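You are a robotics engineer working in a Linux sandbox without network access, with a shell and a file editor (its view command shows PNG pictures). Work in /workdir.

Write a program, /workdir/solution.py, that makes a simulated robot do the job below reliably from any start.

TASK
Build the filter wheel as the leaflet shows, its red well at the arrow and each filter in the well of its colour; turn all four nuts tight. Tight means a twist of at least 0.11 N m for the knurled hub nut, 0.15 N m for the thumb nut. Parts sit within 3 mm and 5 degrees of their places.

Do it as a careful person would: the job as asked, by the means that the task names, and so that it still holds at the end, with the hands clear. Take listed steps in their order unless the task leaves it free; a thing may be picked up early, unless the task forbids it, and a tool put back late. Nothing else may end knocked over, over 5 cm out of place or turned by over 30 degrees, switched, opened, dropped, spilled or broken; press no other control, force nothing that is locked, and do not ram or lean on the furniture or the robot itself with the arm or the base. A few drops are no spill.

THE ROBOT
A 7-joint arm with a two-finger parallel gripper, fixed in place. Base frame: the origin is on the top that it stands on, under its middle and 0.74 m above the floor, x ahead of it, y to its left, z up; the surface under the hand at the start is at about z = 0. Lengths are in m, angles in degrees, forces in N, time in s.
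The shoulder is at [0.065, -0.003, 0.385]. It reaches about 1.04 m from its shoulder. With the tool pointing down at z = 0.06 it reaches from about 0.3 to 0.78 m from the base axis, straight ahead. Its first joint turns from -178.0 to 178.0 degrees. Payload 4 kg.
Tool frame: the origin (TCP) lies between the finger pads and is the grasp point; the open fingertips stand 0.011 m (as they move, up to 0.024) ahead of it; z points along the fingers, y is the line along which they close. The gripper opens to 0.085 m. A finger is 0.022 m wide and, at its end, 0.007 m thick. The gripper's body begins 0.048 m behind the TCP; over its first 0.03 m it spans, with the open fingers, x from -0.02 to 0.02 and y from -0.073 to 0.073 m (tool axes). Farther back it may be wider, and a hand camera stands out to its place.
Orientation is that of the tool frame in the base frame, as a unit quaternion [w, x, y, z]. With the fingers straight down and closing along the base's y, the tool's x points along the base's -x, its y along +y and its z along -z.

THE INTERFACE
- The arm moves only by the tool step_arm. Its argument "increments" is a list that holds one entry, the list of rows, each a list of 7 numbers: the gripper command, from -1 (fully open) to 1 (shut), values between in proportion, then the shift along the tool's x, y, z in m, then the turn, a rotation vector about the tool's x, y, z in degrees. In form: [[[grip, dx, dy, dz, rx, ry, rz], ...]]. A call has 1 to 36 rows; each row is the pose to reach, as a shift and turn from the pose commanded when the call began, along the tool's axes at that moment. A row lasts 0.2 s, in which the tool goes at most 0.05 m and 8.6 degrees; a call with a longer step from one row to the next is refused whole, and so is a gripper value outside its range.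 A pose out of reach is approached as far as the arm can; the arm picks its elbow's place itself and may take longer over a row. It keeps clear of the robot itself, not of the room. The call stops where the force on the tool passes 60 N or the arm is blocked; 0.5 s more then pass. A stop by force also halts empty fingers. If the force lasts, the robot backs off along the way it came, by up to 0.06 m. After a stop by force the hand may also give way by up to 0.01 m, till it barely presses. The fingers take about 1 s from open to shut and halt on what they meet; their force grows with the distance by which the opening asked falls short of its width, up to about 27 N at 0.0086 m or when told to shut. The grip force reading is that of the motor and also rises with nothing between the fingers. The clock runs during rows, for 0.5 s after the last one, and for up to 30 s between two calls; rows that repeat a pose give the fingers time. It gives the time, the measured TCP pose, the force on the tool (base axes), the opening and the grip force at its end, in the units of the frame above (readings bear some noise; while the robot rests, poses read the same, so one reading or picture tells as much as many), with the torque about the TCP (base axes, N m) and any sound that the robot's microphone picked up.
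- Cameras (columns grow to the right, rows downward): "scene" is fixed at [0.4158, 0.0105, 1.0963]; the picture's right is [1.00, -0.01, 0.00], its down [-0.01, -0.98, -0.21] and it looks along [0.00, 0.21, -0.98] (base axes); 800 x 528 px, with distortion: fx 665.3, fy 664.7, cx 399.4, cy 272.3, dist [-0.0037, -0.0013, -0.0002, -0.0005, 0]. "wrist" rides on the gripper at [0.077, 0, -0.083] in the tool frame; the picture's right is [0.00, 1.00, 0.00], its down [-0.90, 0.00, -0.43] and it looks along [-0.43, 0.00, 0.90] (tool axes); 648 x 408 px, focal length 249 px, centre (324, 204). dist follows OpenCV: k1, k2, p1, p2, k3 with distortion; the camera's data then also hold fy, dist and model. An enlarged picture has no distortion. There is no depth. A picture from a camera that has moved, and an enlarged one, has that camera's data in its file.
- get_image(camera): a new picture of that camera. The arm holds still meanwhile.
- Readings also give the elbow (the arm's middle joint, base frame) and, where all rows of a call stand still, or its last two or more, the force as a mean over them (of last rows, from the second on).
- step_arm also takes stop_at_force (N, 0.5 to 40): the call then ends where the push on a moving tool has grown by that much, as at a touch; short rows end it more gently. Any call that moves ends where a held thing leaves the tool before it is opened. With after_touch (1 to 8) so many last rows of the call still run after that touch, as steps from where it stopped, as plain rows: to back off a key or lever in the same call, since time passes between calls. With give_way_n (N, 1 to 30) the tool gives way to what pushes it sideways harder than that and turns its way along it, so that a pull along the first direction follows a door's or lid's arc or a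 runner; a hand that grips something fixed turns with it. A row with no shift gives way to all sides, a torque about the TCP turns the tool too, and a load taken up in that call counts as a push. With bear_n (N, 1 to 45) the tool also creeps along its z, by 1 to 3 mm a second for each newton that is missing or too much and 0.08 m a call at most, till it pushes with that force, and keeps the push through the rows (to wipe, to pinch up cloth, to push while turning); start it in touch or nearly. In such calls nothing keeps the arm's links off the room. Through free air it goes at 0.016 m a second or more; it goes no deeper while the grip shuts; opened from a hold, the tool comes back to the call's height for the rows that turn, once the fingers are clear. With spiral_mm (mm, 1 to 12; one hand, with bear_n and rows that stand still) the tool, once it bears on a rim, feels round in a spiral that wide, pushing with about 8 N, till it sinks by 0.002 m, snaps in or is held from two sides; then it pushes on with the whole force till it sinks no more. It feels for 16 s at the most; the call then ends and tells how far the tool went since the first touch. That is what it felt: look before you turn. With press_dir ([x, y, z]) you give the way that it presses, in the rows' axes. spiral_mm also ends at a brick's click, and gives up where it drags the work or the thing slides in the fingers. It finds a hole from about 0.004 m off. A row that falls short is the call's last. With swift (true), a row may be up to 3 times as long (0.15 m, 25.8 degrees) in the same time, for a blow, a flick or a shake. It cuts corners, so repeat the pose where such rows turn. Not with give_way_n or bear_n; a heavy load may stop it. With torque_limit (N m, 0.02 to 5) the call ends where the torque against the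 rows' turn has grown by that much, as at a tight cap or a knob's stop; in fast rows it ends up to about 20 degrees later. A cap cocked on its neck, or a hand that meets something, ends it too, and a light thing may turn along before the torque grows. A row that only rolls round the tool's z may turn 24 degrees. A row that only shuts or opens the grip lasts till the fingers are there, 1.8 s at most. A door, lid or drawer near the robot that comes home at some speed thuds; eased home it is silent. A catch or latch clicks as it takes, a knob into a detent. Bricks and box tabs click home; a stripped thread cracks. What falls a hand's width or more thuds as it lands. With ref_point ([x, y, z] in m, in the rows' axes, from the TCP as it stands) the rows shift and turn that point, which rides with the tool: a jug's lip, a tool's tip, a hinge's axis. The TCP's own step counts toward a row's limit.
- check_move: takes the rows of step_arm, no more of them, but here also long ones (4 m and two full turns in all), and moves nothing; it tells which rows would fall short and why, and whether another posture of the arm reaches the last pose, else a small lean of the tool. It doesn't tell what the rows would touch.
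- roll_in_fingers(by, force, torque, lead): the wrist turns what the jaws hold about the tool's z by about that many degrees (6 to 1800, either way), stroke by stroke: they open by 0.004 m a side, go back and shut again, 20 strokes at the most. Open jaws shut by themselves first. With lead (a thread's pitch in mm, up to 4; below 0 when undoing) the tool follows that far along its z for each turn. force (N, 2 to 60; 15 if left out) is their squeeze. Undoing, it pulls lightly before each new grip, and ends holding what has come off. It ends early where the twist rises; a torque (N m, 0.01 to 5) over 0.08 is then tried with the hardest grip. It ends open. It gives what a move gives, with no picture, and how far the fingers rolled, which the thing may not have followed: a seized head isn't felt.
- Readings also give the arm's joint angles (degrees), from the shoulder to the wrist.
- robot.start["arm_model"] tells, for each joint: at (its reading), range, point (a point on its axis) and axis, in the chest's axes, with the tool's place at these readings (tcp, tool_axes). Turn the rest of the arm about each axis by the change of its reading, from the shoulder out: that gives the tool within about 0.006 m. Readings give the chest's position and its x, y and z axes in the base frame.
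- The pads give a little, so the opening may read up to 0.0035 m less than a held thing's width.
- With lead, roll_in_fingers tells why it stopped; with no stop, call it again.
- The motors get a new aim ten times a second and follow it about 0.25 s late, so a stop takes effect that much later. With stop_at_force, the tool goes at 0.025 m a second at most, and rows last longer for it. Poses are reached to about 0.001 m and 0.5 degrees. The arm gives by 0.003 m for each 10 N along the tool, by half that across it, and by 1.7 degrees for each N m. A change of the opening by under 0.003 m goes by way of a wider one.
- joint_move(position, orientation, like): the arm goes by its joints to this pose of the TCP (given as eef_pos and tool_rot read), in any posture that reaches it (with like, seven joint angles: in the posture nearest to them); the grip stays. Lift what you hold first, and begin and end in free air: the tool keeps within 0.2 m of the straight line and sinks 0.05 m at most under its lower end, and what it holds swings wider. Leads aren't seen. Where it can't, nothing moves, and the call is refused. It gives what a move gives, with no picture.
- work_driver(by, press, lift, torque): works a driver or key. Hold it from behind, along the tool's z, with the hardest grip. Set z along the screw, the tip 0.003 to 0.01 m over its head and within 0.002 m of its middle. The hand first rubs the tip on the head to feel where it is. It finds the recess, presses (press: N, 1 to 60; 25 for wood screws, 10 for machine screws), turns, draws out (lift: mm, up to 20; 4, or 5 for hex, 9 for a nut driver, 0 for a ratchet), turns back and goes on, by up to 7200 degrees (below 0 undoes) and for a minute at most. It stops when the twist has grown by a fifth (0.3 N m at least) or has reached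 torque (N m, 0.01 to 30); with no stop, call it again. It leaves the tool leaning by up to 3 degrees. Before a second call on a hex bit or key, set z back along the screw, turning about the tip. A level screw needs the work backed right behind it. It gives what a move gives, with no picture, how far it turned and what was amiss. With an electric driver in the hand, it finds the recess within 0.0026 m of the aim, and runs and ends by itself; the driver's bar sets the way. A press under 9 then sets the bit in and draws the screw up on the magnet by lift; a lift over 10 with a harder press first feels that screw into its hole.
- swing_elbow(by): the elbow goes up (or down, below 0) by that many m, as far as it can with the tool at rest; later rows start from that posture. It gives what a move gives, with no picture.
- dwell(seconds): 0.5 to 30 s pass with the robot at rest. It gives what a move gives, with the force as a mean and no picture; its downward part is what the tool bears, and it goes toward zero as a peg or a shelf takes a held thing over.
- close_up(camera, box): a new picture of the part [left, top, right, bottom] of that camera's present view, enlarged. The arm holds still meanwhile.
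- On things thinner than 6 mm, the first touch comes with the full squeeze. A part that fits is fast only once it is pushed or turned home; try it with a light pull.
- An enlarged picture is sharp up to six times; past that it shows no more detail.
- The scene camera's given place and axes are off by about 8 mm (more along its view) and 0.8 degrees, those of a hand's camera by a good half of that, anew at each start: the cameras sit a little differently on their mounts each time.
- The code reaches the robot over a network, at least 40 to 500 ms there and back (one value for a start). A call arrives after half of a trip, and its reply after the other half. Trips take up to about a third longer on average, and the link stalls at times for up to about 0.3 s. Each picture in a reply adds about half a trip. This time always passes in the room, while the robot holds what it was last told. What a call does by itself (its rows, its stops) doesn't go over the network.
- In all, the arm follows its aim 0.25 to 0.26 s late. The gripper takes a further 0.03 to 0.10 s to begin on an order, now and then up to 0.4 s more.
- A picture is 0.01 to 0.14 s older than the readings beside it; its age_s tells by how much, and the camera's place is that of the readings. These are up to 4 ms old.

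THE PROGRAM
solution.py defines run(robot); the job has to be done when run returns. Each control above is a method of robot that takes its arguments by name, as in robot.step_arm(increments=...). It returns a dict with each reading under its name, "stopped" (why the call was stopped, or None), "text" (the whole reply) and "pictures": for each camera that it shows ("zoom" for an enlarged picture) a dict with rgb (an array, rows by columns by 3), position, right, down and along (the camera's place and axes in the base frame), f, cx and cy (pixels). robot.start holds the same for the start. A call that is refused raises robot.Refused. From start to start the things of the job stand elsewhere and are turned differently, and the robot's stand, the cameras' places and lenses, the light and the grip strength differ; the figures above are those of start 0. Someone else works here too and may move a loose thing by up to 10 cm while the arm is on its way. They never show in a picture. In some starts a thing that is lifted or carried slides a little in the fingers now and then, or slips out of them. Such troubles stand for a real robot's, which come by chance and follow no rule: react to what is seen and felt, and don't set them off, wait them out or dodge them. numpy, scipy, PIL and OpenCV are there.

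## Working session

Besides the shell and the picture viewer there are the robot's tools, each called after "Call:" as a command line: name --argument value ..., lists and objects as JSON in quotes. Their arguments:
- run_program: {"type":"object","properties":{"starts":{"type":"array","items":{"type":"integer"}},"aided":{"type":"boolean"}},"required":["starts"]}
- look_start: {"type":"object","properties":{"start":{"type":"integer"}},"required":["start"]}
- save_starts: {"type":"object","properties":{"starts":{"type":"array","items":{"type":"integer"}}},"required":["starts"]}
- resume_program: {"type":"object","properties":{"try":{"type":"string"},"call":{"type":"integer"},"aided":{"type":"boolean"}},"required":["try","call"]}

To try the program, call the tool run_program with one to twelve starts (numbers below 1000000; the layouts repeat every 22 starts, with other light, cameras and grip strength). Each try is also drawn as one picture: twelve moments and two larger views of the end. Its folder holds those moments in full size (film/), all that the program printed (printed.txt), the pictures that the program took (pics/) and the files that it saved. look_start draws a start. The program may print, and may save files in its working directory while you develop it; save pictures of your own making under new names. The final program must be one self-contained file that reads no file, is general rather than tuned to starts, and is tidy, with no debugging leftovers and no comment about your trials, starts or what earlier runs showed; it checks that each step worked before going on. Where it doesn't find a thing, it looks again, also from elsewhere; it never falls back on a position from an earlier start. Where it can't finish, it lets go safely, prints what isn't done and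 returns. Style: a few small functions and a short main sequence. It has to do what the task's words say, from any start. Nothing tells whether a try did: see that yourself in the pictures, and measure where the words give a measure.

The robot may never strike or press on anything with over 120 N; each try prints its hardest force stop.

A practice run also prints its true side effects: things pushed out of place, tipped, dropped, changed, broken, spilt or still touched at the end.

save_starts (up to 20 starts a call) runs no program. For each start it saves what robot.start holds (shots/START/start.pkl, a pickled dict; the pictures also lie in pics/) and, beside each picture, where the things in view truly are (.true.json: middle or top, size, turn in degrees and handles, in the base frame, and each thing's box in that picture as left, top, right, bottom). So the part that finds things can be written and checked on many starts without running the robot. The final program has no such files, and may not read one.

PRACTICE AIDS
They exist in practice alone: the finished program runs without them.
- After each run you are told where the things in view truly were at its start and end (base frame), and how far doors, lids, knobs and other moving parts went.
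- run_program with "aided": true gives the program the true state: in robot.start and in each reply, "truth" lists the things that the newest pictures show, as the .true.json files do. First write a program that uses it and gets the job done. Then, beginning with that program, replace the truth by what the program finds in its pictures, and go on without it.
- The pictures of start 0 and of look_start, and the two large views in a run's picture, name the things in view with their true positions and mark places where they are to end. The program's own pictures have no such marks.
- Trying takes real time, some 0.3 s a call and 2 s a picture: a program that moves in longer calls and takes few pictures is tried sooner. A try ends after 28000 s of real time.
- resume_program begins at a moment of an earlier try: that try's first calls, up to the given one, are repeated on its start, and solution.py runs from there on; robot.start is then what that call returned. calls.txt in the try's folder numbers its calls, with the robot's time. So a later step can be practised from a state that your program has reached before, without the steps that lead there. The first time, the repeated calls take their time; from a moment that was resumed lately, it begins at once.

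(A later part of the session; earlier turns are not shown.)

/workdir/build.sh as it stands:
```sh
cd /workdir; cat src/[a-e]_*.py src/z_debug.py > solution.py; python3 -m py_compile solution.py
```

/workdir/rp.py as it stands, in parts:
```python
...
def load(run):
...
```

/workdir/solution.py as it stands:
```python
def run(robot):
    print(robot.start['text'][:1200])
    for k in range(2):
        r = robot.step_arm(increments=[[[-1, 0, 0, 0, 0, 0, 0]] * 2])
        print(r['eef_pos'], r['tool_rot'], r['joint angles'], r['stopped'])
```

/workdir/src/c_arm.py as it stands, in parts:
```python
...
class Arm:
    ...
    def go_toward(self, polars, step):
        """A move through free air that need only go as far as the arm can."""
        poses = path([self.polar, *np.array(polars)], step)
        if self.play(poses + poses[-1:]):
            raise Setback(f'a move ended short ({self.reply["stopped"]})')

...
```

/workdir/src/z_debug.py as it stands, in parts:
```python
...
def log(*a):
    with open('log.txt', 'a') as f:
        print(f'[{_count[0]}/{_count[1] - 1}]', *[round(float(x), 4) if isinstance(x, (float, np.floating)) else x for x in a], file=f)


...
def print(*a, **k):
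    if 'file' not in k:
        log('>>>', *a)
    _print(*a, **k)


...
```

View /workdir/runs/029_start249/film.png

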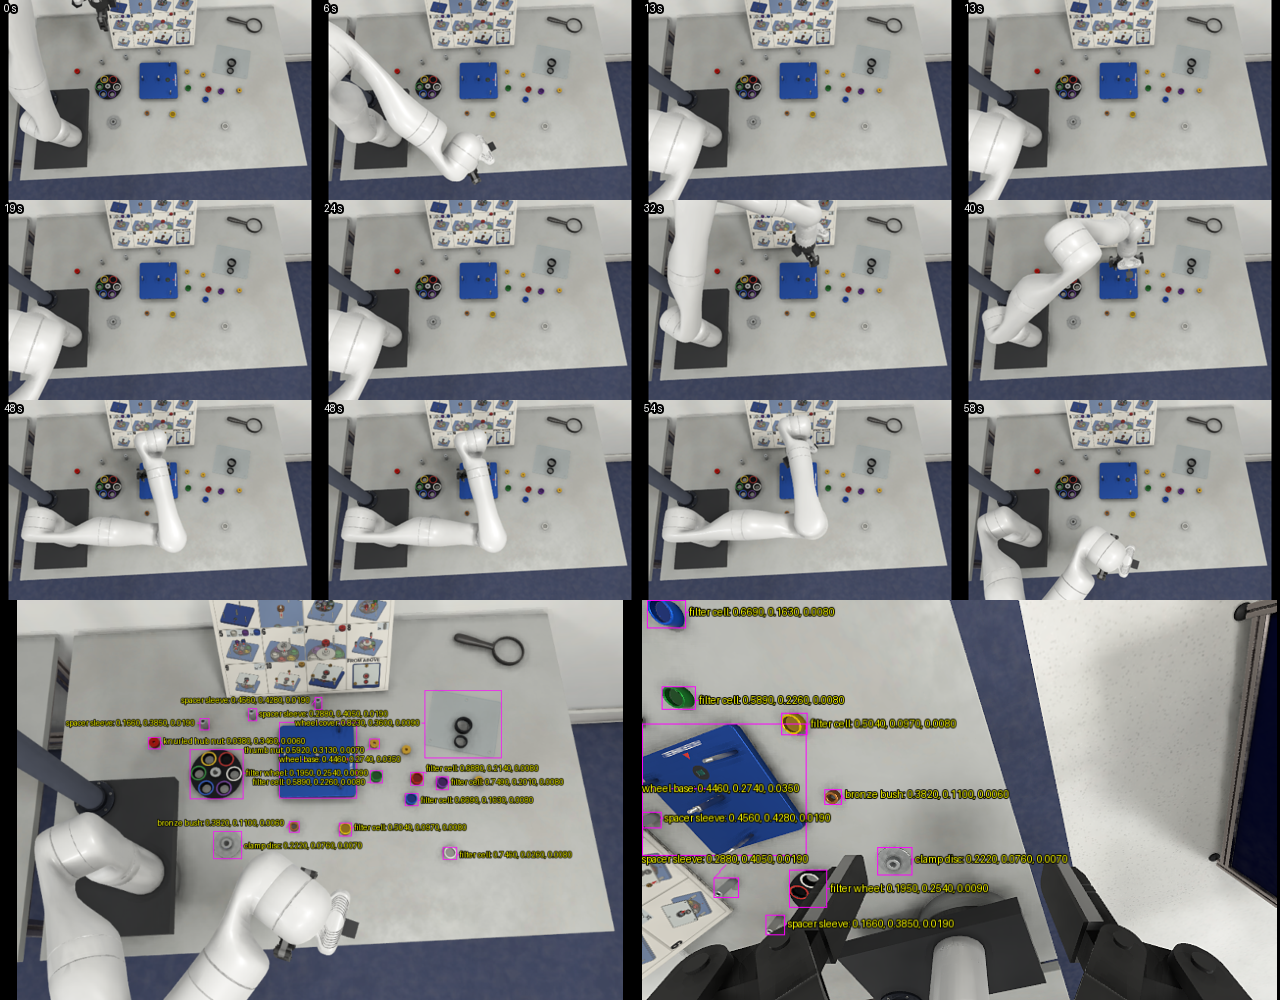

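```bash
cd /workdir && sh build.sh && cat >> solution.py <<'EOF'


def run(robot):
    arm = Arm(robot)
    log('start', arm.polar, arm.reply['joint angles'])
    radius, here, height, turn, _ = arm.polar
    turn = np.clip(turn, -150, 150)
    for p in [[min(radius, 0.6), here, max(height, 0.22), turn, 0], [0.36, here, 0.3, turn, 0], [0.36, -85, 0.3, 0, 0], [0.36, -40, 0.3, 0, 0], [0.38, 35, 0.26, 0, 0]]:
        arm.go_toward([p], 0.04)
        log(arm.polar, arm.reply['joint angles'])
EOF
```

```text
(no output)
```

Call:
run_program --starts '[249]' --aided true

```text
start 249: the program ran to its end; ended at 17 s after 6 calls; force stops 0; side effects: none; picture: runs/031_start249/film.png
truly, at the start (base frame, m): wheel base middle [0.446, 0.274, 0.035], turned 88.0 degrees; bronze bush middle [0.382, 0.11, 0.006], turned 130.0 degrees; filter wheel middle [0.195, 0.254, 0.009], turned 146.0 degrees; filter cell middle [0.688, 0.214, 0.008], turned 146.0 degrees; filter cell middle [0.504, 0.097, 0.008], turned -162.0 degrees; filter cell middle [0.589, 0.226, 0.008], turned 153.0 degrees; filter cell middle [0.669, 0.163, 0.008], turned -90.0 degrees; filter cell middle [0.749, 0.201, 0.008], turned 123.0 degrees; filter cell middle [0.746, 0.026, 0.008], turned -43.0 degrees; clamp disc middle [0.222, 0.076, 0.007], turned 99.0 degrees; spacer sleeve middle [0.166, 0.385, 0.019], turned 13.0 degrees; spacer sleeve middle [0.456, 0.428, 0.019], turned -165.0 degrees; spacer sleeve middle [0.288, 0.405, 0.019], turned 168.0 degrees; wheel cover middle [0.823, 0.36, 0.009], turned -15.0 degrees; knurled hub nut middle [0.038, 0.346, 0.006], turned 56.0 degrees; thumb nut middle [0.592, 0.313, 0.007], turned 62.0 degrees
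truly, at the end (base frame, m): wheel base middle [0.446, 0.274, 0.035], turned 88.0 degrees; bronze bush middle [0.382, 0.11, 0.006], turned 130.0 degrees; filter wheel middle [0.195, 0.254, 0.009], turned 146.0 degrees; filter cell middle [0.688, 0.214, 0.008], turned 146.0 degrees; filter cell middle [0.504, 0.097, 0.008], turned -162.0 degrees; filter cell middle [0.589, 0.226, 0.008], turned 153.0 degrees; filter cell middle [0.669, 0.163, 0.008], turned -90.0 degrees; filter cell middle [0.749, 0.201, 0.008], turned 123.0 degrees; filter cell middle [0.746, 0.026, 0.008], turned -43.0 degrees; clamp disc middle [0.222, 0.076, 0.007], turned 99.0 degrees; spacer sleeve middle [0.166, 0.385, 0.019], turned 13.0 degrees; spacer sleeve middle [0.456, 0.428, 0.019], turned -165.0 degrees; spacer sleeve middle [0.288, 0.405, 0.019], turned 168.0 degrees; wheel cover middle [0.823, 0.36, 0.009], turned -15.0 degrees; knurled hub nut middle [0.038, 0.346, 0.006], turned 56.0 degrees; thumb nut middle [0.592, 0.313, 0.007], turned 62.0 degrees
```

```bash
cd /workdir && cat runs/031_start249/log.txt; head -15 runs/029_start249/calls.txt; ls shots | wc -l; python3 - <<'EOF'
import pickle,glob,numpy as np
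np.set_printoptions(precision=2,suppress=True,linewidth=200)
for f in sorted(glob.glob('/workdir/shots/*/start.pkl'))[:24]:
    s=pickle.load(open(f,'rb')); print(f.split('/')[-2],s['eef_pos'],s['joint angles'])
EOF
```

```text
[0/-1] start [  0.457  64.77    0.331 115.116   0.   ] [60.8, 24.1, -5.7, 90.2, 2.5, 65.8, 113.0]
[1/-1] [  0.457  64.774   0.331 115.14    0.   ] [60.8, 24.1, -5.7, 90.2, 2.5, 65.8, 113.0]
[2/-1] [  0.36   64.81    0.3   115.075   0.   ] [58.6, 14.5, -7.5, 111.1, 2.3, 54.5, 112.7]
[4/-1] [  0.36  -84.985   0.3     0.011  -0.04 ] [-32.3, 27.0, 73.8, 113.0, -29.4, 62.4, 34.0]
[5/-1] [  0.36  -39.967   0.3    -0.002  -0.037] [8.4, 22.8, 65.2, 112.3, -24.1, 60.1, 27.6]
[6/-1] [ 0.38  35.008  0.259 -0.003 -0.017] [64.0, 23.4, 38.9, 112.7, -18.6, 50.2, 19.7]
1 5.6 s step_arm
2 9.4 s step_arm
3 9.5 s close_up
4 12.7 s close_up
5 14.5 s close_up
6 16.9 s close_up
7 18.4 s close_up
8 19.9 s close_up
9 21.6 s close_up
10 23.0 s close_up
11 23.9 s close_up
12 24.9 s close_up
13 32.4 s step_arm
14 32.5 s close_up
15 35.6 s step_arm
40
0 [0.2682, 0.4726, 0.2554] [62.2, 36.2, -6.4, 84.8, 4.4, 59.3, 110.3]
1 [0.564, -0.1611, 0.2623] [6.0, 41.5, 42.7, 82.7, -29.3, 67.1, -139.1]
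10 [0.4895, 0.2366, 0.3548] [13.6, 29.3, -24.6, 80.0, 12.3, 73.3, 141.1]
11 [0.5424, 0.0377, 0.3401] [-26.4, 36.8, -53.8, 82.7, 30.0, 75.5, 150.6]
12 [0.4525, 0.1566, 0.3088] [-8.6, 27.6, -44.0, 98.2, 21.2, 62.8, 138.0]
13 [0.3862, 0.2957, 0.2726] [35.0, 26.4, -10.0, 99.1, 5.4, 55.0, 132.9]
14 [0.4507, 0.2769, 0.2746] [23.1, 31.7, -18.8, 91.0, 11.4, 59.2, 134.9]
15 [0.57, -0.0625, 0.2529] [19.8, 41.7, 46.8, 86.9, -32.2, 65.5, -146.7]
16 [0.245, 0.3891, 0.3266] [58.8, 21.3, -7.8, 95.7, 3.2, 63.3, 112.5]
17 [0.5326, -0.1076, 0.2505] [14.9, 38.0, 45.2, 93.4, -29.9, 61.3, -141.0]
18 [0.4417, 0.2006, 0.3409] [2.1, 24.5, -36.8, 93.3, 15.6, 67.5, 137.6]
19 [0.4817, 0.1482, 0.277] [-8.8, 33.2, -43.2, 96.6, 25.5, 60.4, 137.5]
2 [0.504, -0.2023, 0.3547] [-1.8, 29.2, 36.9, 82.2, -17.7, 74.4, -140.1]
20 [0.5414, 0.0486, 0.2927] [-27.8, 43.1, -60.0, 87.6, 38.5, 71.8, 142.2]
21 [0.2732, 0.4202, 0.2992] [57.5, 27.9, -8.1, 90.6, 4.3, 61.8, 113.2]
22 [0.2087, 0.4873, 0.2744] [67.2, 34.2, -9.4, 84.7, 6.0, 61.4, 102.2]
23 [0.486, 0.2428, 0.3368] [12.5, 30.7, -27.8, 82.1, 14.6, 70.8, 138.2]
24 [0.3495, 0.3009, 0.3142] [39.9, 20.5, -8.2, 99.4, 3.3, 60.3, 130.8]
25 [0.4052, 0.3174, 0.3303] [36.2, 25.9, -9.3, 87.8, 4.4, 66.7, 133.6]
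26 [0.4614, 0.2868, 0.3543] [28.5, 28.0, -11.0, 79.8, 5.4, 72.7, 140.1]
27 [0.2712, 0.4731, 0.246] [62.6, 37.0, -5.3, 85.2, 3.7, 58.1, 111.1]
28 [0.5215, 0.1532, 0.2504] [-5.8, 39.1, -39.8, 90.9, 27.7, 60.2, 138.3]
29 [0.3238, 0.4521, 0.2684] [55.5, 36.2, -6.9, 82.1, 4.6, 62.0, 116.7]
3 [0.2629, 0.4757, 0.25] [63.1, 36.6, -6.1, 85.1, 4.2, 58.6, 109.8]
```

```bash
cd /workdir && cat build.sh && wc -l src/*.py && cat src/a_model.py
```

```text
cd /workdir; cat src/[a-e]_*.py src/z_debug.py > solution.py; python3 -m py_compile solution.py
  137 src/a_model.py
  589 src/b_vision.py
  253 src/c_arm.py
  303 src/d_table.py
  505 src/e_task.py
   54 src/z_debug.py
 1841 total
"""Builds the filter wheel model: finds the parts, stacks them as the leaflet shows, tightens the nuts.

Lengths are in metres and angles in degrees unless a name says otherwise.
"""
import copy
from dataclasses import dataclass, replace
from functools import cached_property, partial

import cv2
import numpy as np
from scipy import ndimage
from scipy.optimize import least_squares
from scipy.spatial.transform import Rotation

MM = 0.001
UP = np.array([0.0, 0.0, 1.0])


# ------------------------------------------------------------------ the kit

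@dataclass(frozen=True)
class Kind:
    """Shape of a kind of part, in mm."""
    radius: float       # of its footprint
    height: float
    rings: tuple        # (radius, height) of the round edges seen from above, the bore's last
    face: tuple         # (radius, height) at which its colour shows
    colours: tuple
    grip: tuple         # width between the pads, and height of the fingertips over its foot
    body: tuple         # (radius, bottom, top) of its cylinders, the widest first
    leans: tuple = ()   # how far from upright it can come to rest after a fall


CELL_COLOURS = ('green', 'yellow', 'red', 'white', 'purple', 'blue')
KINDS = {
    'bush': Kind(11, 12, ((10.7, 12), (7.0, 12)), (9, 12), ('orange', 'yellow'), (22, 3), ((10.8, 0, 12),), (90,)),
    'wheel': Kind(64, 18, ((64, 9), (12.8, 18), (6.5, 18)), (21, 9), ('black',), (26, 11), ((64, 0, 9.3), (12.8, 9.3, 18))),
    'cell': Kind(14, 15, ((13.8, 15), (11.2, 15)), (12.5, 15), CELL_COLOURS, (28, 8), ((13.9, 0, 15),), (90,)),
    'disc': Kind(33, 13, ((33, 3), (12.6, 13), (6.5, 13)), (20, 3), ('white',), (25.5, 5), ((33, 0, 3), (12.6, 3, 13))),
    'hub nut': Kind(13, 12, ((12.6, 12), (3.7, 12)), (9, 12), ('red',), (26, 3), ((12.7, 0, 12),), (90,)),
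    'spacer': Kind(8, 37.4, ((7.7, 37.4), (3.8, 37.4)), (6, 37.4), ('white',), (16, 22), ((7.8, 0, 37.4),), (90,)),
    'cover': Kind(21.4, 18.4, ((21.4, 18.4), (16.4, 18.4)), (19, 18.4), ('black',), (42.5, 8.5), ((21.4, 6.5, 18.4),)),
    'thumb nut': Kind(11.5, 13, ((11.2, 13), (3.7, 13)), (9, 13), ('yellow', 'orange', 'white'), (23, 4),
                      ((11.3, 5, 13), (7.8, 0, 5)), (55, 90, 180)),
}

LARGE = ('wheel', 'disc', 'cover')      # the parts that are a plate with a hub
KEYED = ('wheel', 'cover')      # the parts whose yaw matters
CLAMPS = ('disc', 'hub nut', 'cover')   # those that go on only with the wheel's red well at the arrow

# The base's frame has its origin under the spindle, and the arrow on its -y axis.
BASE_TOP = 16 * MM
BASE_HALF = np.array([94.55, 93.1]) * MM
BASE_MIDDLE = np.array([0, 1.6, 0]) * MM
SENSOR = np.array([0, -43.9, 16.9]) * MM
POSTS = np.array([[0, 78, 0], [-75, -55, 0], [75, -55, 0]]) * MM
WELL_ANGLES = {'red': -90, 'yellow': -30, 'green': 30, 'blue': 90, 'purple': 150, 'white': 210}
WELL_CIRCLE = 44 * MM
WHEEL_SEAT = 28 * MM
COVER_PLATE = 6 * MM
COVER_MIDDLE, COVER_HALF = np.array([0, 11, 0]) * MM, np.array([87.9, 79]) * MM
COVER_CORNERS = COVER_MIDDLE + np.array([[-1, -1, 0], [1, -1, 0], [1, 1, 0], [-1, 1, 0]]) * np.r_[COVER_HALF, 0]
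BOARD_WIDTH, BOARD_LENGTH, BOARD_LEAN = 0.412, 0.296, 30.7


# ------------------------------------------------------------------ geometry

def wrap(angle):
    return (angle + 180) % 360 - 180


def unit(angle):
    """Level unit vectors at these headings."""
    a = np.radians(angle)
    return np.stack([np.cos(a), np.sin(a), 0 * a], -1)


def bearing(vector):
    return np.degrees(np.arctan2(vector[1], vector[0]))


def apart(a, b):
    """Distance on the table."""
    return np.linalg.norm(np.asarray(a)[..., :2] - np.asarray(b)[..., :2], axis=-1)


def turned(vectors, yaw):
    yaw = np.asarray(yaw, float)[..., None] if np.ndim(yaw) else yaw
    v = np.asarray(vectors, float)
    return v[..., :1] * unit(yaw) + v[..., 1:2] * unit(yaw + 90) + v[..., 2:] * UP


def placed(points, pose):
    """Points of a thing's own frame at the pose (x, y, yaw), or at each of many poses."""
    pose = np.asarray(pose, float)
    origin = pose * [1, 1, 0]
    return turned(points, pose[..., 2]) + (origin[:, None] if pose.ndim > 1 else origin)


def ring(centre, radius, count=40):
    """A level circle as an edge: its points and its direction at each."""
    angles = np.arange(count) * 360 / count
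    return np.stack([np.asarray(centre) + radius * unit(angles), unit(angles + 90)])


def line(a, b, count=24):
    a, b = np.asarray(a, float), np.asarray(b, float)
    return np.stack([np.linspace(a, b, count), np.tile((b - a) / np.linalg.norm(b - a), (count, 1))])


def polygon(corners, count):
    return joined(line(corners[i - 1], corners[i], count) for i in range(len(corners)))


def joined(edges):
    return np.concatenate(list(edges), 1)


def edges_at(edges, pose):
    return placed(edges[0], pose), turned(edges[1], np.asarray(pose)[..., 2])


def combinations(*ranges):
    return np.stack(np.meshgrid(*ranges, indexing='ij'), -1).reshape(-1, len(ranges))


def best_of(score, *ranges):
    """Grid search: the best combination of values from the ranges, and its score."""
    grid = combinations(*ranges)
    scores = np.concatenate([score(chunk) for chunk in np.array_split(grid, len(grid) // 2000 + 1)])
    return grid[np.argmax(scores)], scores.max()


def span(middle, half, step):
    count = round(half / step)
    return middle + step * np.arange(-count, count + 1)
```

```bash
cd /workdir && cat src/c_arm.py
```

```text
# ------------------------------------------------------------------ the arm

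SHOULDER = np.array([0.06, 0, 0.385])
WRIST_BACK = 0.3095
CAMERA = np.array([0.0769, 0, -0.083])
CAMERA_PITCH = 25.5
FULL_OPENING = 0.0853
WIDE_VIEW = (133, 0, 515, 240)
BASE_VIEW = (70, 0, 578, 320)


class Setback(Exception):
    """A step that didn't work this time."""


class Unfinished(Exception):
    """A step that can't be done."""


@dataclass(frozen=True, eq=False)
class Pose:
    """A tool pose: the camera's side faces the heading, and a tilt leans the fingers that way."""
    point: np.ndarray
    heading: float
    tilt: float = 0.0

    @property
    def axes(self):
        c, s = np.cos(np.radians(self.tilt)), np.sin(np.radians(self.tilt))
        return turned([[c, 0, s], [0, -1, 0], [s, 0, -c]], self.heading).T

    @property
    def polar(self):
        """Radius and azimuth about the first joint, height, the wrist's turn from straight out, tilt."""
        azimuth = bearing(self.point - SHOULDER)
        return np.array([apart(self.point, SHOULDER), azimuth, self.point[2], wrap(self.heading - azimuth), self.tilt])

    @staticmethod
    def from_polar(radius, azimuth, height, turn, tilt):
        return Pose(SHOULDER * [1, 1, 0] + radius * unit(azimuth) + UP * height, azimuth + turn, tilt)

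    @staticmethod
    def from_axes(point, axes):
        return Pose(point, bearing(axes[:, 0]), np.degrees(np.arcsin(axes[2, 0])))

    def shifted(self, by):
        return Pose(self.point + by, self.heading, self.tilt)

    def at_height(self, z):
        return self.shifted(UP * (z - self.point[2]))

    def in_reach(self):
        stretch = np.linalg.norm(self.point - WRIST_BACK * self.axes[:, 2] - SHOULDER)
        return 0.25 < stretch < 0.728 and abs(self.polar[3]) < 160


def path(polars, step):
    """Poses from the first polar pose through the others, at most one step apart."""
    poses = []
    for a, b in zip(polars, polars[1:]):
        d = b - a
        length = np.linalg.norm([d[0], np.radians(d[1]) * max(a[0], b[0]), d[2]])
        count = int(np.ceil(max(length / step, np.hypot(d[1] + d[3], d[4]) / 7.5, 0.1)))
        poses += [Pose.from_polar(*(a + d * k / count)) for k in range(1, count + 1)]
    return poses


def above(pose, height):
    """Where the tool comes from and goes to: straight up, or back along the fingers where they lean inward."""
    return pose.shifted(height * (UP if pose.tilt > -2 else -pose.axes[:, 2]))


def tip_ahead(opening):
    """How far the fingertips stand ahead of the TCP at this opening."""
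    return np.sqrt(0.0575 ** 2 - (0.037 - (FULL_OPENING - opening) / 2) ** 2) - 0.033


def hand_points(opening):
    """Points on the outside of the fingers, the gripper, its camera and the wrist, in the tool frame."""
    half, tip = opening / 2 / MM, tip_ahead(opening) / MM
    sections = [(11, half, tip), (11, half + 7, tip), (11, half + 9, tip - 15), (12, half + 13, tip - 30),
                (16, half + 22, tip - 40), (20, half + 30, tip - 50), (20, 68, -60), (20, 68, -90)]
    fingers = [(k * x, side * y, z) for x, y, z in sections for k in (-1, -0.5, 0, 0.5, 1) for side in (-1, 1)]
    boxes = [(x, side * y, z) for x, y, z in [(-57, 17, -80), (-57, 17, -118), (65, 15, -76), (92, 15, -76),
                                              (99, 15, -105), (78, 48, -128), (78, 48, -168)] for side in (-1, 0, 1)]
    body = [ring(UP * z, radius, 12)[0] for z, radius in [(-80, 40), (-130, 40), (-200, 45), (-260, 55), (-320, 60)]]
    return np.concatenate([fingers, boxes, *body]) * MM


@dataclass(eq=False)
class Held:
    """A part in the fingers, described as it will stand when it is put down."""
    thing: Thing
    offset: np.ndarray      # of its foot, in the tool frame
    yaw: float              # from the tool's heading
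    tilt: float             # of the tool
    width: float
    mark: Sighting = None   # how the hand camera saw it, if the grip is upright and centred

    def pose_for(self, foot, heading):
        """The tool pose that has the part's foot at this point."""
        pose = Pose(foot, heading, self.tilt)
        return pose.shifted(-pose.axes @ self.offset)

    def outline(self):
        if self.thing.kind == 'cover':      # the yaw of one that fell is not known
            rim = ring(np.zeros(3), 0.127, 48)[0] if self.thing.floor else polygon(COVER_CORNERS, 12)[0]
        else:
            rim = ring(np.zeros(3), footprint(self.thing)[0], 16)[0]
        points = np.concatenate([rim * share for share in np.linspace(1, 0.2, 5 if self.thing.kind in LARGE else 2)] + [rim + UP * 4 * MM])
        return self.offset + turned(points, self.yaw) @ Pose(UP, 0, self.tilt).axes


class Arm:
    """The robot's controls, in a frame whose z is zero on the table."""

    def __init__(self, robot):
        self.robot = robot
        self.opening, self.held = FULL_OPENING, None
        self.level, self.mount, self.scene_shift = 0.0, np.zeros(6), np.zeros(3)
        self.note(robot.start)

    def note(self, reply, aim=None):
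        """Takes in a reply. Each move misses its aim by a little and the next counts from the aim, so that is kept too."""
        self.reply, self.width = reply, reply['width']
        self.axes = Rotation.from_quat(np.roll(reply['tool_rot'], -1)).as_matrix()
        self.pose = Pose.from_axes(np.array(reply['eef_pos']) - UP * self.level, self.axes)
        if aim is None or reply['stopped'] or np.linalg.norm(aim.point - self.pose.point) > 4 * MM:
            self.aim, self.aim_axes = self.pose, self.axes
        else:
            miss = Rotation.from_matrix(aim.axes.T @ self.axes).as_rotvec()
            self.aim_axes = aim.axes @ Rotation.from_rotvec(miss / 4).as_matrix()
            self.aim = Pose.from_axes(aim.point + (self.pose.point - aim.point) / 4, self.aim_axes)
        self.polar = self.aim.polar
        roll = reply['joint angles'][4] + reply['joint angles'][6]
        self.polar[3] = roll + wrap(self.polar[3] - roll)
        return reply

    def order(self, control, **arguments):
        try:
            return getattr(self.robot, control)(**arguments)
        except self.robot.Refused as refusal:
            raise Setback(f'the robot refused: {refusal}') from None

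    def shape(self):
        """Points on the hand and on what it holds, in the tool frame."""
        hand = hand_points(max(self.width, self.opening))
        return np.concatenate([hand, self.held.outline()]) if self.held else hand

    def foot(self):
        """Where the middle of the held part's underside is."""
        return self.pose.point + self.axes @ self.held.offset

    def rows(self, poses):
        grip = float(np.clip(1 - 2 * self.opening / FULL_OPENING, -1, 1))
        return [[[grip, *map(float, (pose.point - self.aim.point) @ self.aim_axes),
                  *map(float, Rotation.from_matrix(self.aim_axes.T @ pose.axes).as_rotvec(degrees=True))] for pose in poses]]

    def steps(self, waypoints, step=0.04):
        return path([self.polar] + [pose.polar for pose in waypoints], step)

    def play(self, poses, **options):
        """Runs through the poses, less than half a turn to a call. Gives the reason for a stop, or None."""
        while poses:
            count = next((i for i, pose in enumerate(poses[:36]) if np.trace(self.aim_axes.T @ pose.axes) < -0.85), 36)
            part, poses = poses[:max(count, 1)], poses[max(count, 1):]
            if self.note(self.order('step_arm', increments=self.rows(part), **options), part[-1])['stopped']:
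                return self.reply['stopped']
        return None

    def follow(self, poses):
        stopped = self.play(poses + poses[-1:])
        if stopped or np.linalg.norm(self.pose.point - poses[-1].point) > 6 * MM:
            raise Setback(f'a move ended short ({stopped})')

    def move(self, *waypoints, step=0.04):
        """A move through free air."""
        self.follow(self.steps(waypoints, step))

    def go_toward(self, polars, step):
        """A move through free air that need only go as far as the arm can."""
        poses = path([self.polar, *np.array(polars)], step)
        if self.play(poses + poses[-1:]):
            raise Setback(f'a move ended short ({self.reply["stopped"]})')

    def withdraw(self, height):
        """Backs off to this height, then unwinds the wrist if it is near the end of its range."""
        top = above(self.aim, max(height - self.aim.point[2], 0)).polar
        top[3] = self.polar[3] + wrap(top[3] - self.polar[3])
        self.go_toward([top, np.r_[top[:3], np.clip(top[3], -150, 150), top[4]]], 0.02)

    def raise_elbow(self):
        """Brings the elbow back up if steep poses have made it drift to one side."""
        wrist = self.pose.point - WRIST_BACK * self.axes[:, 2]
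        aside = (self.reply['elbow'] - SHOULDER) @ unit(bearing(wrist - SHOULDER) + 90)
        if abs(aside) > 0.1:
            self.note(self.order('swing_elbow', by=0.3))
            log('  ELBOW', aside, (self.reply['elbow'] - SHOULDER) @ unit(bearing(wrist - SHOULDER) + 90), self.reply['stopped'], self.reply['joint angles'])

    def wrist_flipped(self):
        """Steep poses can flip the wrist over, and then it can't turn through its middle."""
        return abs(self.reply['joint angles'][4]) > 80

    def take_usual_posture(self):
        """From a parked pose: stretches the wrist, where the two postures are close, and changes over."""
        log('  POSTURE', self.reply['joint angles'])
        pose = Pose.from_polar(0.56, self.polar[1], 0.37, 0, 40)
        self.go_toward([pose.polar], 0.04)
        log('  POSTURE', self.reply['joint angles'])
        self.note(self.order('joint_move', position=list(pose.point), like=[pose.heading, 15, 0, 110, 0, 15, 0],
                             orientation=list(np.roll(Rotation.from_matrix(pose.axes).as_quat(), 1))))
        log('  POSTURE', self.reply['joint angles'], self.reply['stopped'])

    def feel(self, pose, force, step=2 * MM):
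        """Moves slowly toward a pose and stops at a touch. Tells whether it touched."""
        stopped = self.play(self.steps([pose], step), stop_at_force=force)
        if stopped and 'force' not in stopped:
            raise Setback(stopped)
        return stopped is not None

    def work_in(self):
        """Bears down on a rim and feels round for the hole."""
        self.note(self.order('step_arm', increments=self.rows([self.aim] * 3), bear_n=10, spiral_mm=4))
        log('  spiral', self.reply['stopped'])

    def set_fingers(self, opening):
        self.opening = opening
        grip = self.rows([self.aim])[0][0][0]
        self.note(self.order('step_arm', increments=[[[grip, 0, 0, 0, 0, 0, 0]] * 2]), self.aim)

    def can_follow(self, waypoints):
        poses = self.steps(waypoints)
        picks = np.unique(np.linspace(0, len(poses) - 1, 30).round().astype(int))
        return 'every row is in reach' in self.order('check_move', increments=self.rows([poses[i] for i in picks]))['text']

    def wrist_picture(self, box=WIDE_VIEW):
        raw = self.order('close_up', camera='wrist', box=[int(round(edge)) for edge in box])['pictures']['zoom']
        return Picture(raw, self.pose.point + self.axes @ CAMERA, self.mount)

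    def wrist_zoom(self, point, half):
        """An enlarged picture of what lies within half of a point."""
        c, s = np.cos(np.radians(CAMERA_PITCH)), np.sin(np.radians(CAMERA_PITCH))
        axes = np.array([[0, -c, -s], [1, 0, 0], [0, -s, c]])
        local = ((point - self.pose.point) @ self.axes - CAMERA) @ axes - self.mount[:3]
        size = np.clip(249 * half / local[2], 34, 204) * np.array([324 / 204, 1])
        middle = np.clip(249 * local[:2] / local[2] + [324, 204], size, [648, 408] - size)
        return self.wrist_picture([*(middle - size), *(middle + size)])

    def scene_picture(self, box=(0, 0, 800, 528)):
        raw = self.order('close_up', camera='scene', box=list(box))['pictures']['zoom']
        return Picture(raw, raw['position'] + self.scene_shift)
```

```bash
cd /workdir && cat src/d_table.py
```

```text
# ------------------------------------------------------------------ the table: what is where, and ways round it

ABOVE_POSTS = 0.088
WORK_AREA, SEARCH_AREA = (0.42, 0.28), (0.72, 0.4)     # how far they extend from the base, along the table and across it
WALL = 0.145    # the hand stays within this far behind the leaflet's foot, which leaves room for the forearm


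def solid(point, radius, height, half=(0, 0), yaw=0):
    """An upright block with round corners that stands on the table."""
    return [point[0], point[1], yaw, half[0], half[1], radius, height]


def solids_of(thing):
    if thing.lean:
        radius, height = footprint(thing)
        return [solid(thing.pose, radius, thing.floor + height)]
    found = [solid(thing.pose, radius * MM, thing.floor + top * MM) for radius, _, top in KINDS[thing.kind].body]
    if thing.kind == 'cover':
        middle, small = placed(np.array([COVER_MIDDLE, SENSOR]), thing.pose)
        found += [solid(small, 16.4 * MM, thing.floor + 13.4 * MM),
                  solid(middle, 0, thing.floor + COVER_PLATE, COVER_HALF, thing.pose[2])]
    return found


def beside(points, solids):
    """How far each point is from each solid, seen from above."""
    offset = points.reshape(-1, 1, 3)[..., :2] - solids[:, :2]
    local = np.stack([(offset * unit(solids[:, 2] + turn)[:, :2]).sum(-1) for turn in (0, 90)], -1)
    excess = np.abs(local) - solids[:, 3:5]
    return np.linalg.norm(np.maximum(excess, 0), axis=-1) + np.minimum(excess.max(-1), 0) - solids[:, 5]


ROBOT = np.array([solid([0.008, 0.05], 0, 0.1, (0.11, 0.172)), solid(SHOULDER, 0.05, 0.45), solid([-0.03, 0.16], 0.04, 1)])


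def within(point, pose, middle, half):
    """Whether a point is over a rectangle that is given in the frame of a pose."""
    return np.all(np.abs(turned((point - pose) * [1, 1, 0], -pose[2]) - middle)[:2] < half)


class Table:
    """What is known of the work place."""

    def __init__(self):
        self.base = self.leaflet = None
        self.wheel_turn = 0.0   # by which the mounted wheel's red well is off the arrow
        self.things = []        # the loose parts
        self.fitted = []        # the steps done
        self.fallen_at = None   # where the part that is to be fitted has left the hand
        self.misses = []        # sightings on which the fingers closed and did not find the part

    def place(self, step):
        return placed(turned(step.place, self.wheel_turn * (step.kind == 'cell')), self.base)

    def model(self):
        """The parts on the base."""
        return [Thing(step.kind, self.place(step) + UP * self.base[2], step.colour, 1, 0, step.seat) for step in self.fitted]

    def on_base(self, point):
        return within(point, self.base, BASE_MIDDLE, BASE_HALF)

    def in_area(self, point, half):
        return within(point, np.r_[self.base[:2], self.leaflet[2]], 0, half)

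    def blocks(self, without=None):
        """The base and the parts. Of the thing left out, only a cover's small ring counts."""
        found = [solid(placed(BASE_MIDDLE, self.base), 0, BASE_TOP, BASE_HALF + MM, self.base[2]),
                 solid(self.base, 6.5 * MM, 69.3 * MM)] + [solid(post, 4.5 * MM, 68 * MM) for post in placed(POSTS, self.base)]
        for thing in self.things + self.model():
            found += solids_of(thing) if thing is not without else solids_of(thing)[1:2] * (thing.kind == 'cover')
        return np.array(found)

    def solids(self, gripping=None):
        """All obstacles but the leaflet. Except to grip a thing, the hand keeps out of the space that the model will fill."""
        space = [solid(self.base, 64 * MM, 72 * MM)] + [solid(post, 12 * MM, 72 * MM) for post in placed(POSTS, self.base)]
        return np.concatenate([ROBOT, self.blocks(gripping)] + [space] * (gripping is None))

    def floors(self, points):
        """The height of the highest broad surface at each point."""
        broad = np.array([block for block in self.blocks() if block[3] + block[5] > 0.03])
        return ((beside(points, broad) < 0) * broad[:, 6]).max(1)

    def possible(self, thing, shifts):
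        """Those of the shifts that keep a fallen part near what could bear it, and out of the fitted and the large parts."""
        feet = thing.foot + shifts
        free = feet[:, 2] > -3 * MM if thing.kind in LARGE else np.abs(feet[:, 2] - self.floors(feet) - 4 * MM) < 18 * MM
        for part in self.model() + [other for other in self.things if other.kind in LARGE and other.kind != thing.kind]:
            for *axis, radius, top in solids_of(part):
                if KINDS[thing.kind].rings[-1][0] * MM < radius < 0.03:
                    free &= (apart(feet, axis) > 0.012) | (feet[:, 2] > top - 5 * MM)
        return shifts[free & ((thing.kind != 'cell') | (apart(feet, self.base) > 0.012))]

    def room(self, points, solids):
        """The least distance from these points to an obstacle."""
        points = points.reshape(-1, 3)
        x, y, z = turned(points - self.leaflet * [1, 1, 0], -self.leaflet[2]).T
        lean = np.radians(BOARD_LEAN)
        board = np.max([np.abs(x) - BOARD_WIDTH / 2, z * np.sin(lean) - y * np.cos(lean), z - 0.26], 0)
        return min(np.maximum(beside(points, solids), points[:, 2:] - solids[:, 6]).min(),
                   (board - np.minimum(z / 8, 0.01)).min(), (WALL - y).min())

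    def room_for(self, poses, shape, gripping=None):
        """The same for a shape that rides with the tool, through these poses."""
        points = np.array([pose.point + shape @ pose.axes.T for pose in poses])
        return self.room(points, self.solids(gripping)) if points[..., 2].min() > 0 else -1.0

    def is_loose(self, picture, thing):
        """False for what only looks like a part on the table: a drawing on the leaflet, a bit of the model or of the robot."""
        top = picture.project(thing.foot + UP * footprint(thing)[1])
        return self.in_area(thing.pose, SEARCH_AREA) and not (
            self.on_base(thing.pose) or behind_board(picture, self.leaflet, thing.pose) or beside(thing.foot, ROBOT).min() < 0
            or any(apart(picture.on_level(top, part.floor + footprint(part)[1]), part.pose) < 0.012 for part in self.model()))

    def update(self, found):
        """Takes new sightings in the place of older ones at the same spots, unless these were much clearer."""
        found = [new for new in distinct(found) if not any(
            covers(old, new) and rank(old) > rank(new) + 0.1 and old.kind != new.kind for old in self.things)]
        self.things = found + [old for old in self.things if not any(
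            apart(old.pose, new.pose) < (0.02 if old.kind == new.kind else 0.015) for new in found)]
        return found

    def forget_on_base(self):
        self.things = [thing for thing in self.things if not self.on_base(thing.pose)]

    def candidates(self, kind, colour):
        return sorted((thing for thing in self.things if thing.kind == kind and colour in (None, thing.colour)
                       and sum(apart(thing.pose, other.pose) < 0.008 for other in self.misses) < 2), key=lambda thing: -thing.score)


def route(arm, table, goal):
    """Waypoints to a goal in free air: straight if that is clear, else higher or nearer to the robot."""
    shape = arm.shape()
    here, there = arm.polar, goal.polar
    options = [[goal]]
    for height in (max(here[2], there[2]), ABOVE_POSTS + 0.05, 0.2, 0.32):
        options.append([arm.aim.at_height(height), goal.at_height(height), goal])
        for radius in (0.45, 0.33):
            inner = [Pose.from_polar(radius, end[1], height, np.clip(end[3], -150, 150), 0) for end in (here, there)]
            options += [inner + [goal], [arm.aim.at_height(height)] + inner + [goal.at_height(height), goal]]
    wanted = min(0.012, table.room_for([arm.pose, goal], shape) - 2 * MM)
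    for waypoints in options:
        poses = arm.steps(waypoints, 0.015)
        turning_back = next((i for i, pose in enumerate(poses) if pose.in_reach()), 0)
        if all(pose.in_reach() for pose in poses[turning_back:]) and table.room_for(poses, shape) > wanted:
            return waypoints
    return None


def travel(arm, table, goal):
    waypoints = route(arm, table, goal)
    if waypoints is None:
        raise Setback('no clear way there')
    arm.move(*waypoints)


def first_possible(arm, table, plans):
    """Of (cost, poses) pairs, the cheapest whose poses the arm can get to and run through; and the way there."""
    for _, poses in sorted(plans, key=lambda plan: plan[0])[:40]:
        waypoints = route(arm, table, poses[0])
        if waypoints and arm.can_follow(waypoints + poses[1:]):
            return poses, waypoints
    raise Setback('the arm finds no way to get there')


def viewpoint(point, heading, tilt, distance, off_centre=12):
    """The tool pose that has a point this far from the camera, a little above the picture's middle."""
    sight = Pose(point, heading, tilt - CAMERA_PITCH + off_centre).axes[:, 2]
    return Pose(point - distance * sight - Pose(point, heading, tilt).axes @ CAMERA, heading, tilt)


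def aim_camera(arm, table, point, distance, heading=None):
    """Brings the hand camera over a point, with the tool as upright and as near to this heading as it can be."""
    if arm.wrist_flipped():
        park(arm, -20)
        arm.take_usual_posture()
        park(arm, -20)
    azimuth, shape, plans = bearing(point - SHOULDER), hand_points(FULL_OPENING), []
    for turn in range(-150, 151, 30):
        for tilt in (0, -12, 12, -24, 24, -36, 36, 48):
            for extra in (0, 0.05):
                pose = viewpoint(point, azimuth + turn, tilt, distance + extra)
                if pose.point[2] > 0.07 and pose.in_reach() and table.room_for([pose], shape) > 0.02:
                    swing = abs(turn - wrap((azimuth if heading is None else heading) - azimuth))
                    plans.append((abs(tilt) + swing / 10 + extra * 200, [pose]))
    if not arm.held:
        arm.opening = FULL_OPENING
    arm.move(*first_possible(arm, table, plans)[1])
    arm.raise_elbow()


def park(arm, azimuth):
    """Draws the hand up and in, and swings it to this azimuth."""
    radius, here, height, turn, _ = arm.polar
    turn = np.clip(turn, -150, 150)
    arm.go_toward([[min(radius, 0.6), here, max(height, 0.22), turn, 0], [0.36, here, 0.3, turn, 0], [0.36, azimuth, 0.3, 0, 0]], 0.04)


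def loose_parts(table, picture, middle, half, sought):
    """The upright parts in a square of the table; and the sought kind however it lies, unless it stands in the middle."""
    things = distinct(thing for thing in find_parts(picture, middle, half) if table.is_loose(picture, thing))
    if sought and sought.kind not in LARGE and not any(
            is_like(thing, sought) and thing.score > 0.5 and apart(thing.pose, middle) < 0.02 for thing in things):
        spots = likely_spots(picture, middle, half, colours_of(sought), [thing for thing in things if thing.score > 0.65])
        guesses = [Thing(sought.kind, spot, sought.colour, 0, 90, floor) for spot, floor in zip(spots, table.floors(spots))]
        guesses = [guess for guess in guesses if table.is_loose(picture, guess)][:6]
        tumbled = [resting_pose([picture], guess, rests(guess.kind), table.possible(guess, around(13))) for guess in guesses]
        things += [thing for thing in tumbled if thing.score > 0.45]
    return things


def survey(arm, table, sought=None):
    """Looks for loose parts with the scene camera, tile by tile."""
    if sought:
        park(arm, -85)
    tiles = [(left, top, left + 300, top + 198) for top in (0, 165, 330) for left in (0, 250, 500)]
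    table.update([thing for tile in tiles for thing in loose_parts(table, arm.scene_picture(tile), table.base, 0.68, sought)])


def glance(arm, table, point, half, sought):
    """Looks for loose parts round a point with the hand camera."""
    return table.update(loose_parts(table, arm.wrist_picture(), point, half, sought))


def other_side(arm):
    """A heading well away from the present one, within the wrist's range."""
    return arm.polar[1] + arm.polar[3] - np.copysign(140, arm.polar[3])


def measure_base(arm, table, heading):
    """Looks at the base from over its spindle, and updates its pose and the wheel's turn."""
    for height in (0.15, 0.24, 0.3):
        travel(arm, table, Pose(table.base * [1, 1, 0] + UP * height, heading))
        picture = arm.wrist_picture(BASE_VIEW)
        pose = refine_base(picture, table.base)
        if pose is None:
            rough = find_base(picture, table.base, 0.3, table.base[2])
            pose = None if rough is None else refine_base(picture, rough)
        if pose is not None:
            moved, table.base = apart(pose, table.base), pose
            if moved < 0.01:
                break
    else:
        raise Setback('the base is not where it was')
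    table.wheel_turn = wheel_turn(picture, table.base)


def search_aloft(arm, table, sought):
    """Looks from two sides for a part that rests on others: a small one on the model, a large one where it fell."""
    large, pictures, found = sought.kind in LARGE, [], []
    if large and table.fallen_at is None:
        return
    middle = (table.fallen_at if large else table.base) * [1, 1, 0]
    if not large:
        measure_base(arm, table, bearing(table.base - SHOULDER))
    for _ in range(2):
        aim_camera(arm, table, middle + UP * WHEEL_SEAT, 0.27, other_side(arm))
        pictures.append(arm.wrist_picture())
    for spot in middle + turned(combinations(span(0, 0.08, 0.04), span(0, 0.08, 0.04), 0), table.base[2]):
        guess = Thing(sought.kind, spot, sought.colour, 0, 90, 0.035 if large else table.floors(spot)[0] + 4 * MM)
        leans = (0, 20, 40) if large else {30, 60, *rests(guess.kind)}
        found.append(resting_pose(pictures, guess, leans, table.possible(guess, around(24, 36))))
    found = distinct(thing for thing in found if thing.score > 0.4)
    log('  aloft', [(thing.foot.round(3), thing.lean, round(float(thing.score), 2)) for thing in found])
    table.things += found[:3]


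def get_bearings(arm, table):
    """Finds the base and the leaflet, and calibrates both cameras on the base."""
    for azimuth in (-85, -45, -120):
        park(arm, azimuth)
        overview = arm.scene_picture()
        rough = find_base(overview, SHOULDER + [0.3, 0.1, 0], 0.7)
        if rough is not None:
            leaflet, score = find_leaflet(overview, rough)
            if score > 0.5:
                break
    else:
        raise Setback('the base or the leaflet is not in sight')
    table.base, table.leaflet = rough, leaflet
    survey(arm, table)
    azimuth, pictures = bearing(rough - SHOULDER), []
    for turn, tilt, distance, aside in ((0, 0, 0.33, 0), (0, 28, 0.27, 0), (-120, 0, 0.25, 0.04), (-40, 0, 0.22, -0.04),
                                        (110, 0, 0.23, 0.04), (0, -20, 0.27, 0)):
        pose = viewpoint(table.base * [1, 1, 0] + aside * unit(azimuth + turn + 90), azimuth + turn, tilt, distance, 8)
        if pose.in_reach() and route(arm, table, pose):
            travel(arm, table, pose)
            pictures.append(arm.wrist_picture(BASE_VIEW))
            if len(pictures) == 1:
                seen = find_base(pictures[0], table.base, 0.3)
                if seen is None:
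                    raise Setback('the hand camera does not see the base')
                table.base = seen
    arm.mount, table.base, arm.level, agreement = calibrate(pictures, table.base)
    arm.note(arm.reply)
    log('calibration', arm.mount * 1e3, table.base, arm.level, agreement, len(pictures))
    if agreement < 0.7:
        raise Setback('the views of the base disagree')
    arm.scene_shift = (table.base - rough) * [1, 1, 0]
    table.leaflet = leaflet + arm.scene_shift
    for thing in table.things:
        thing.pose = thing.pose + arm.scene_shift
```

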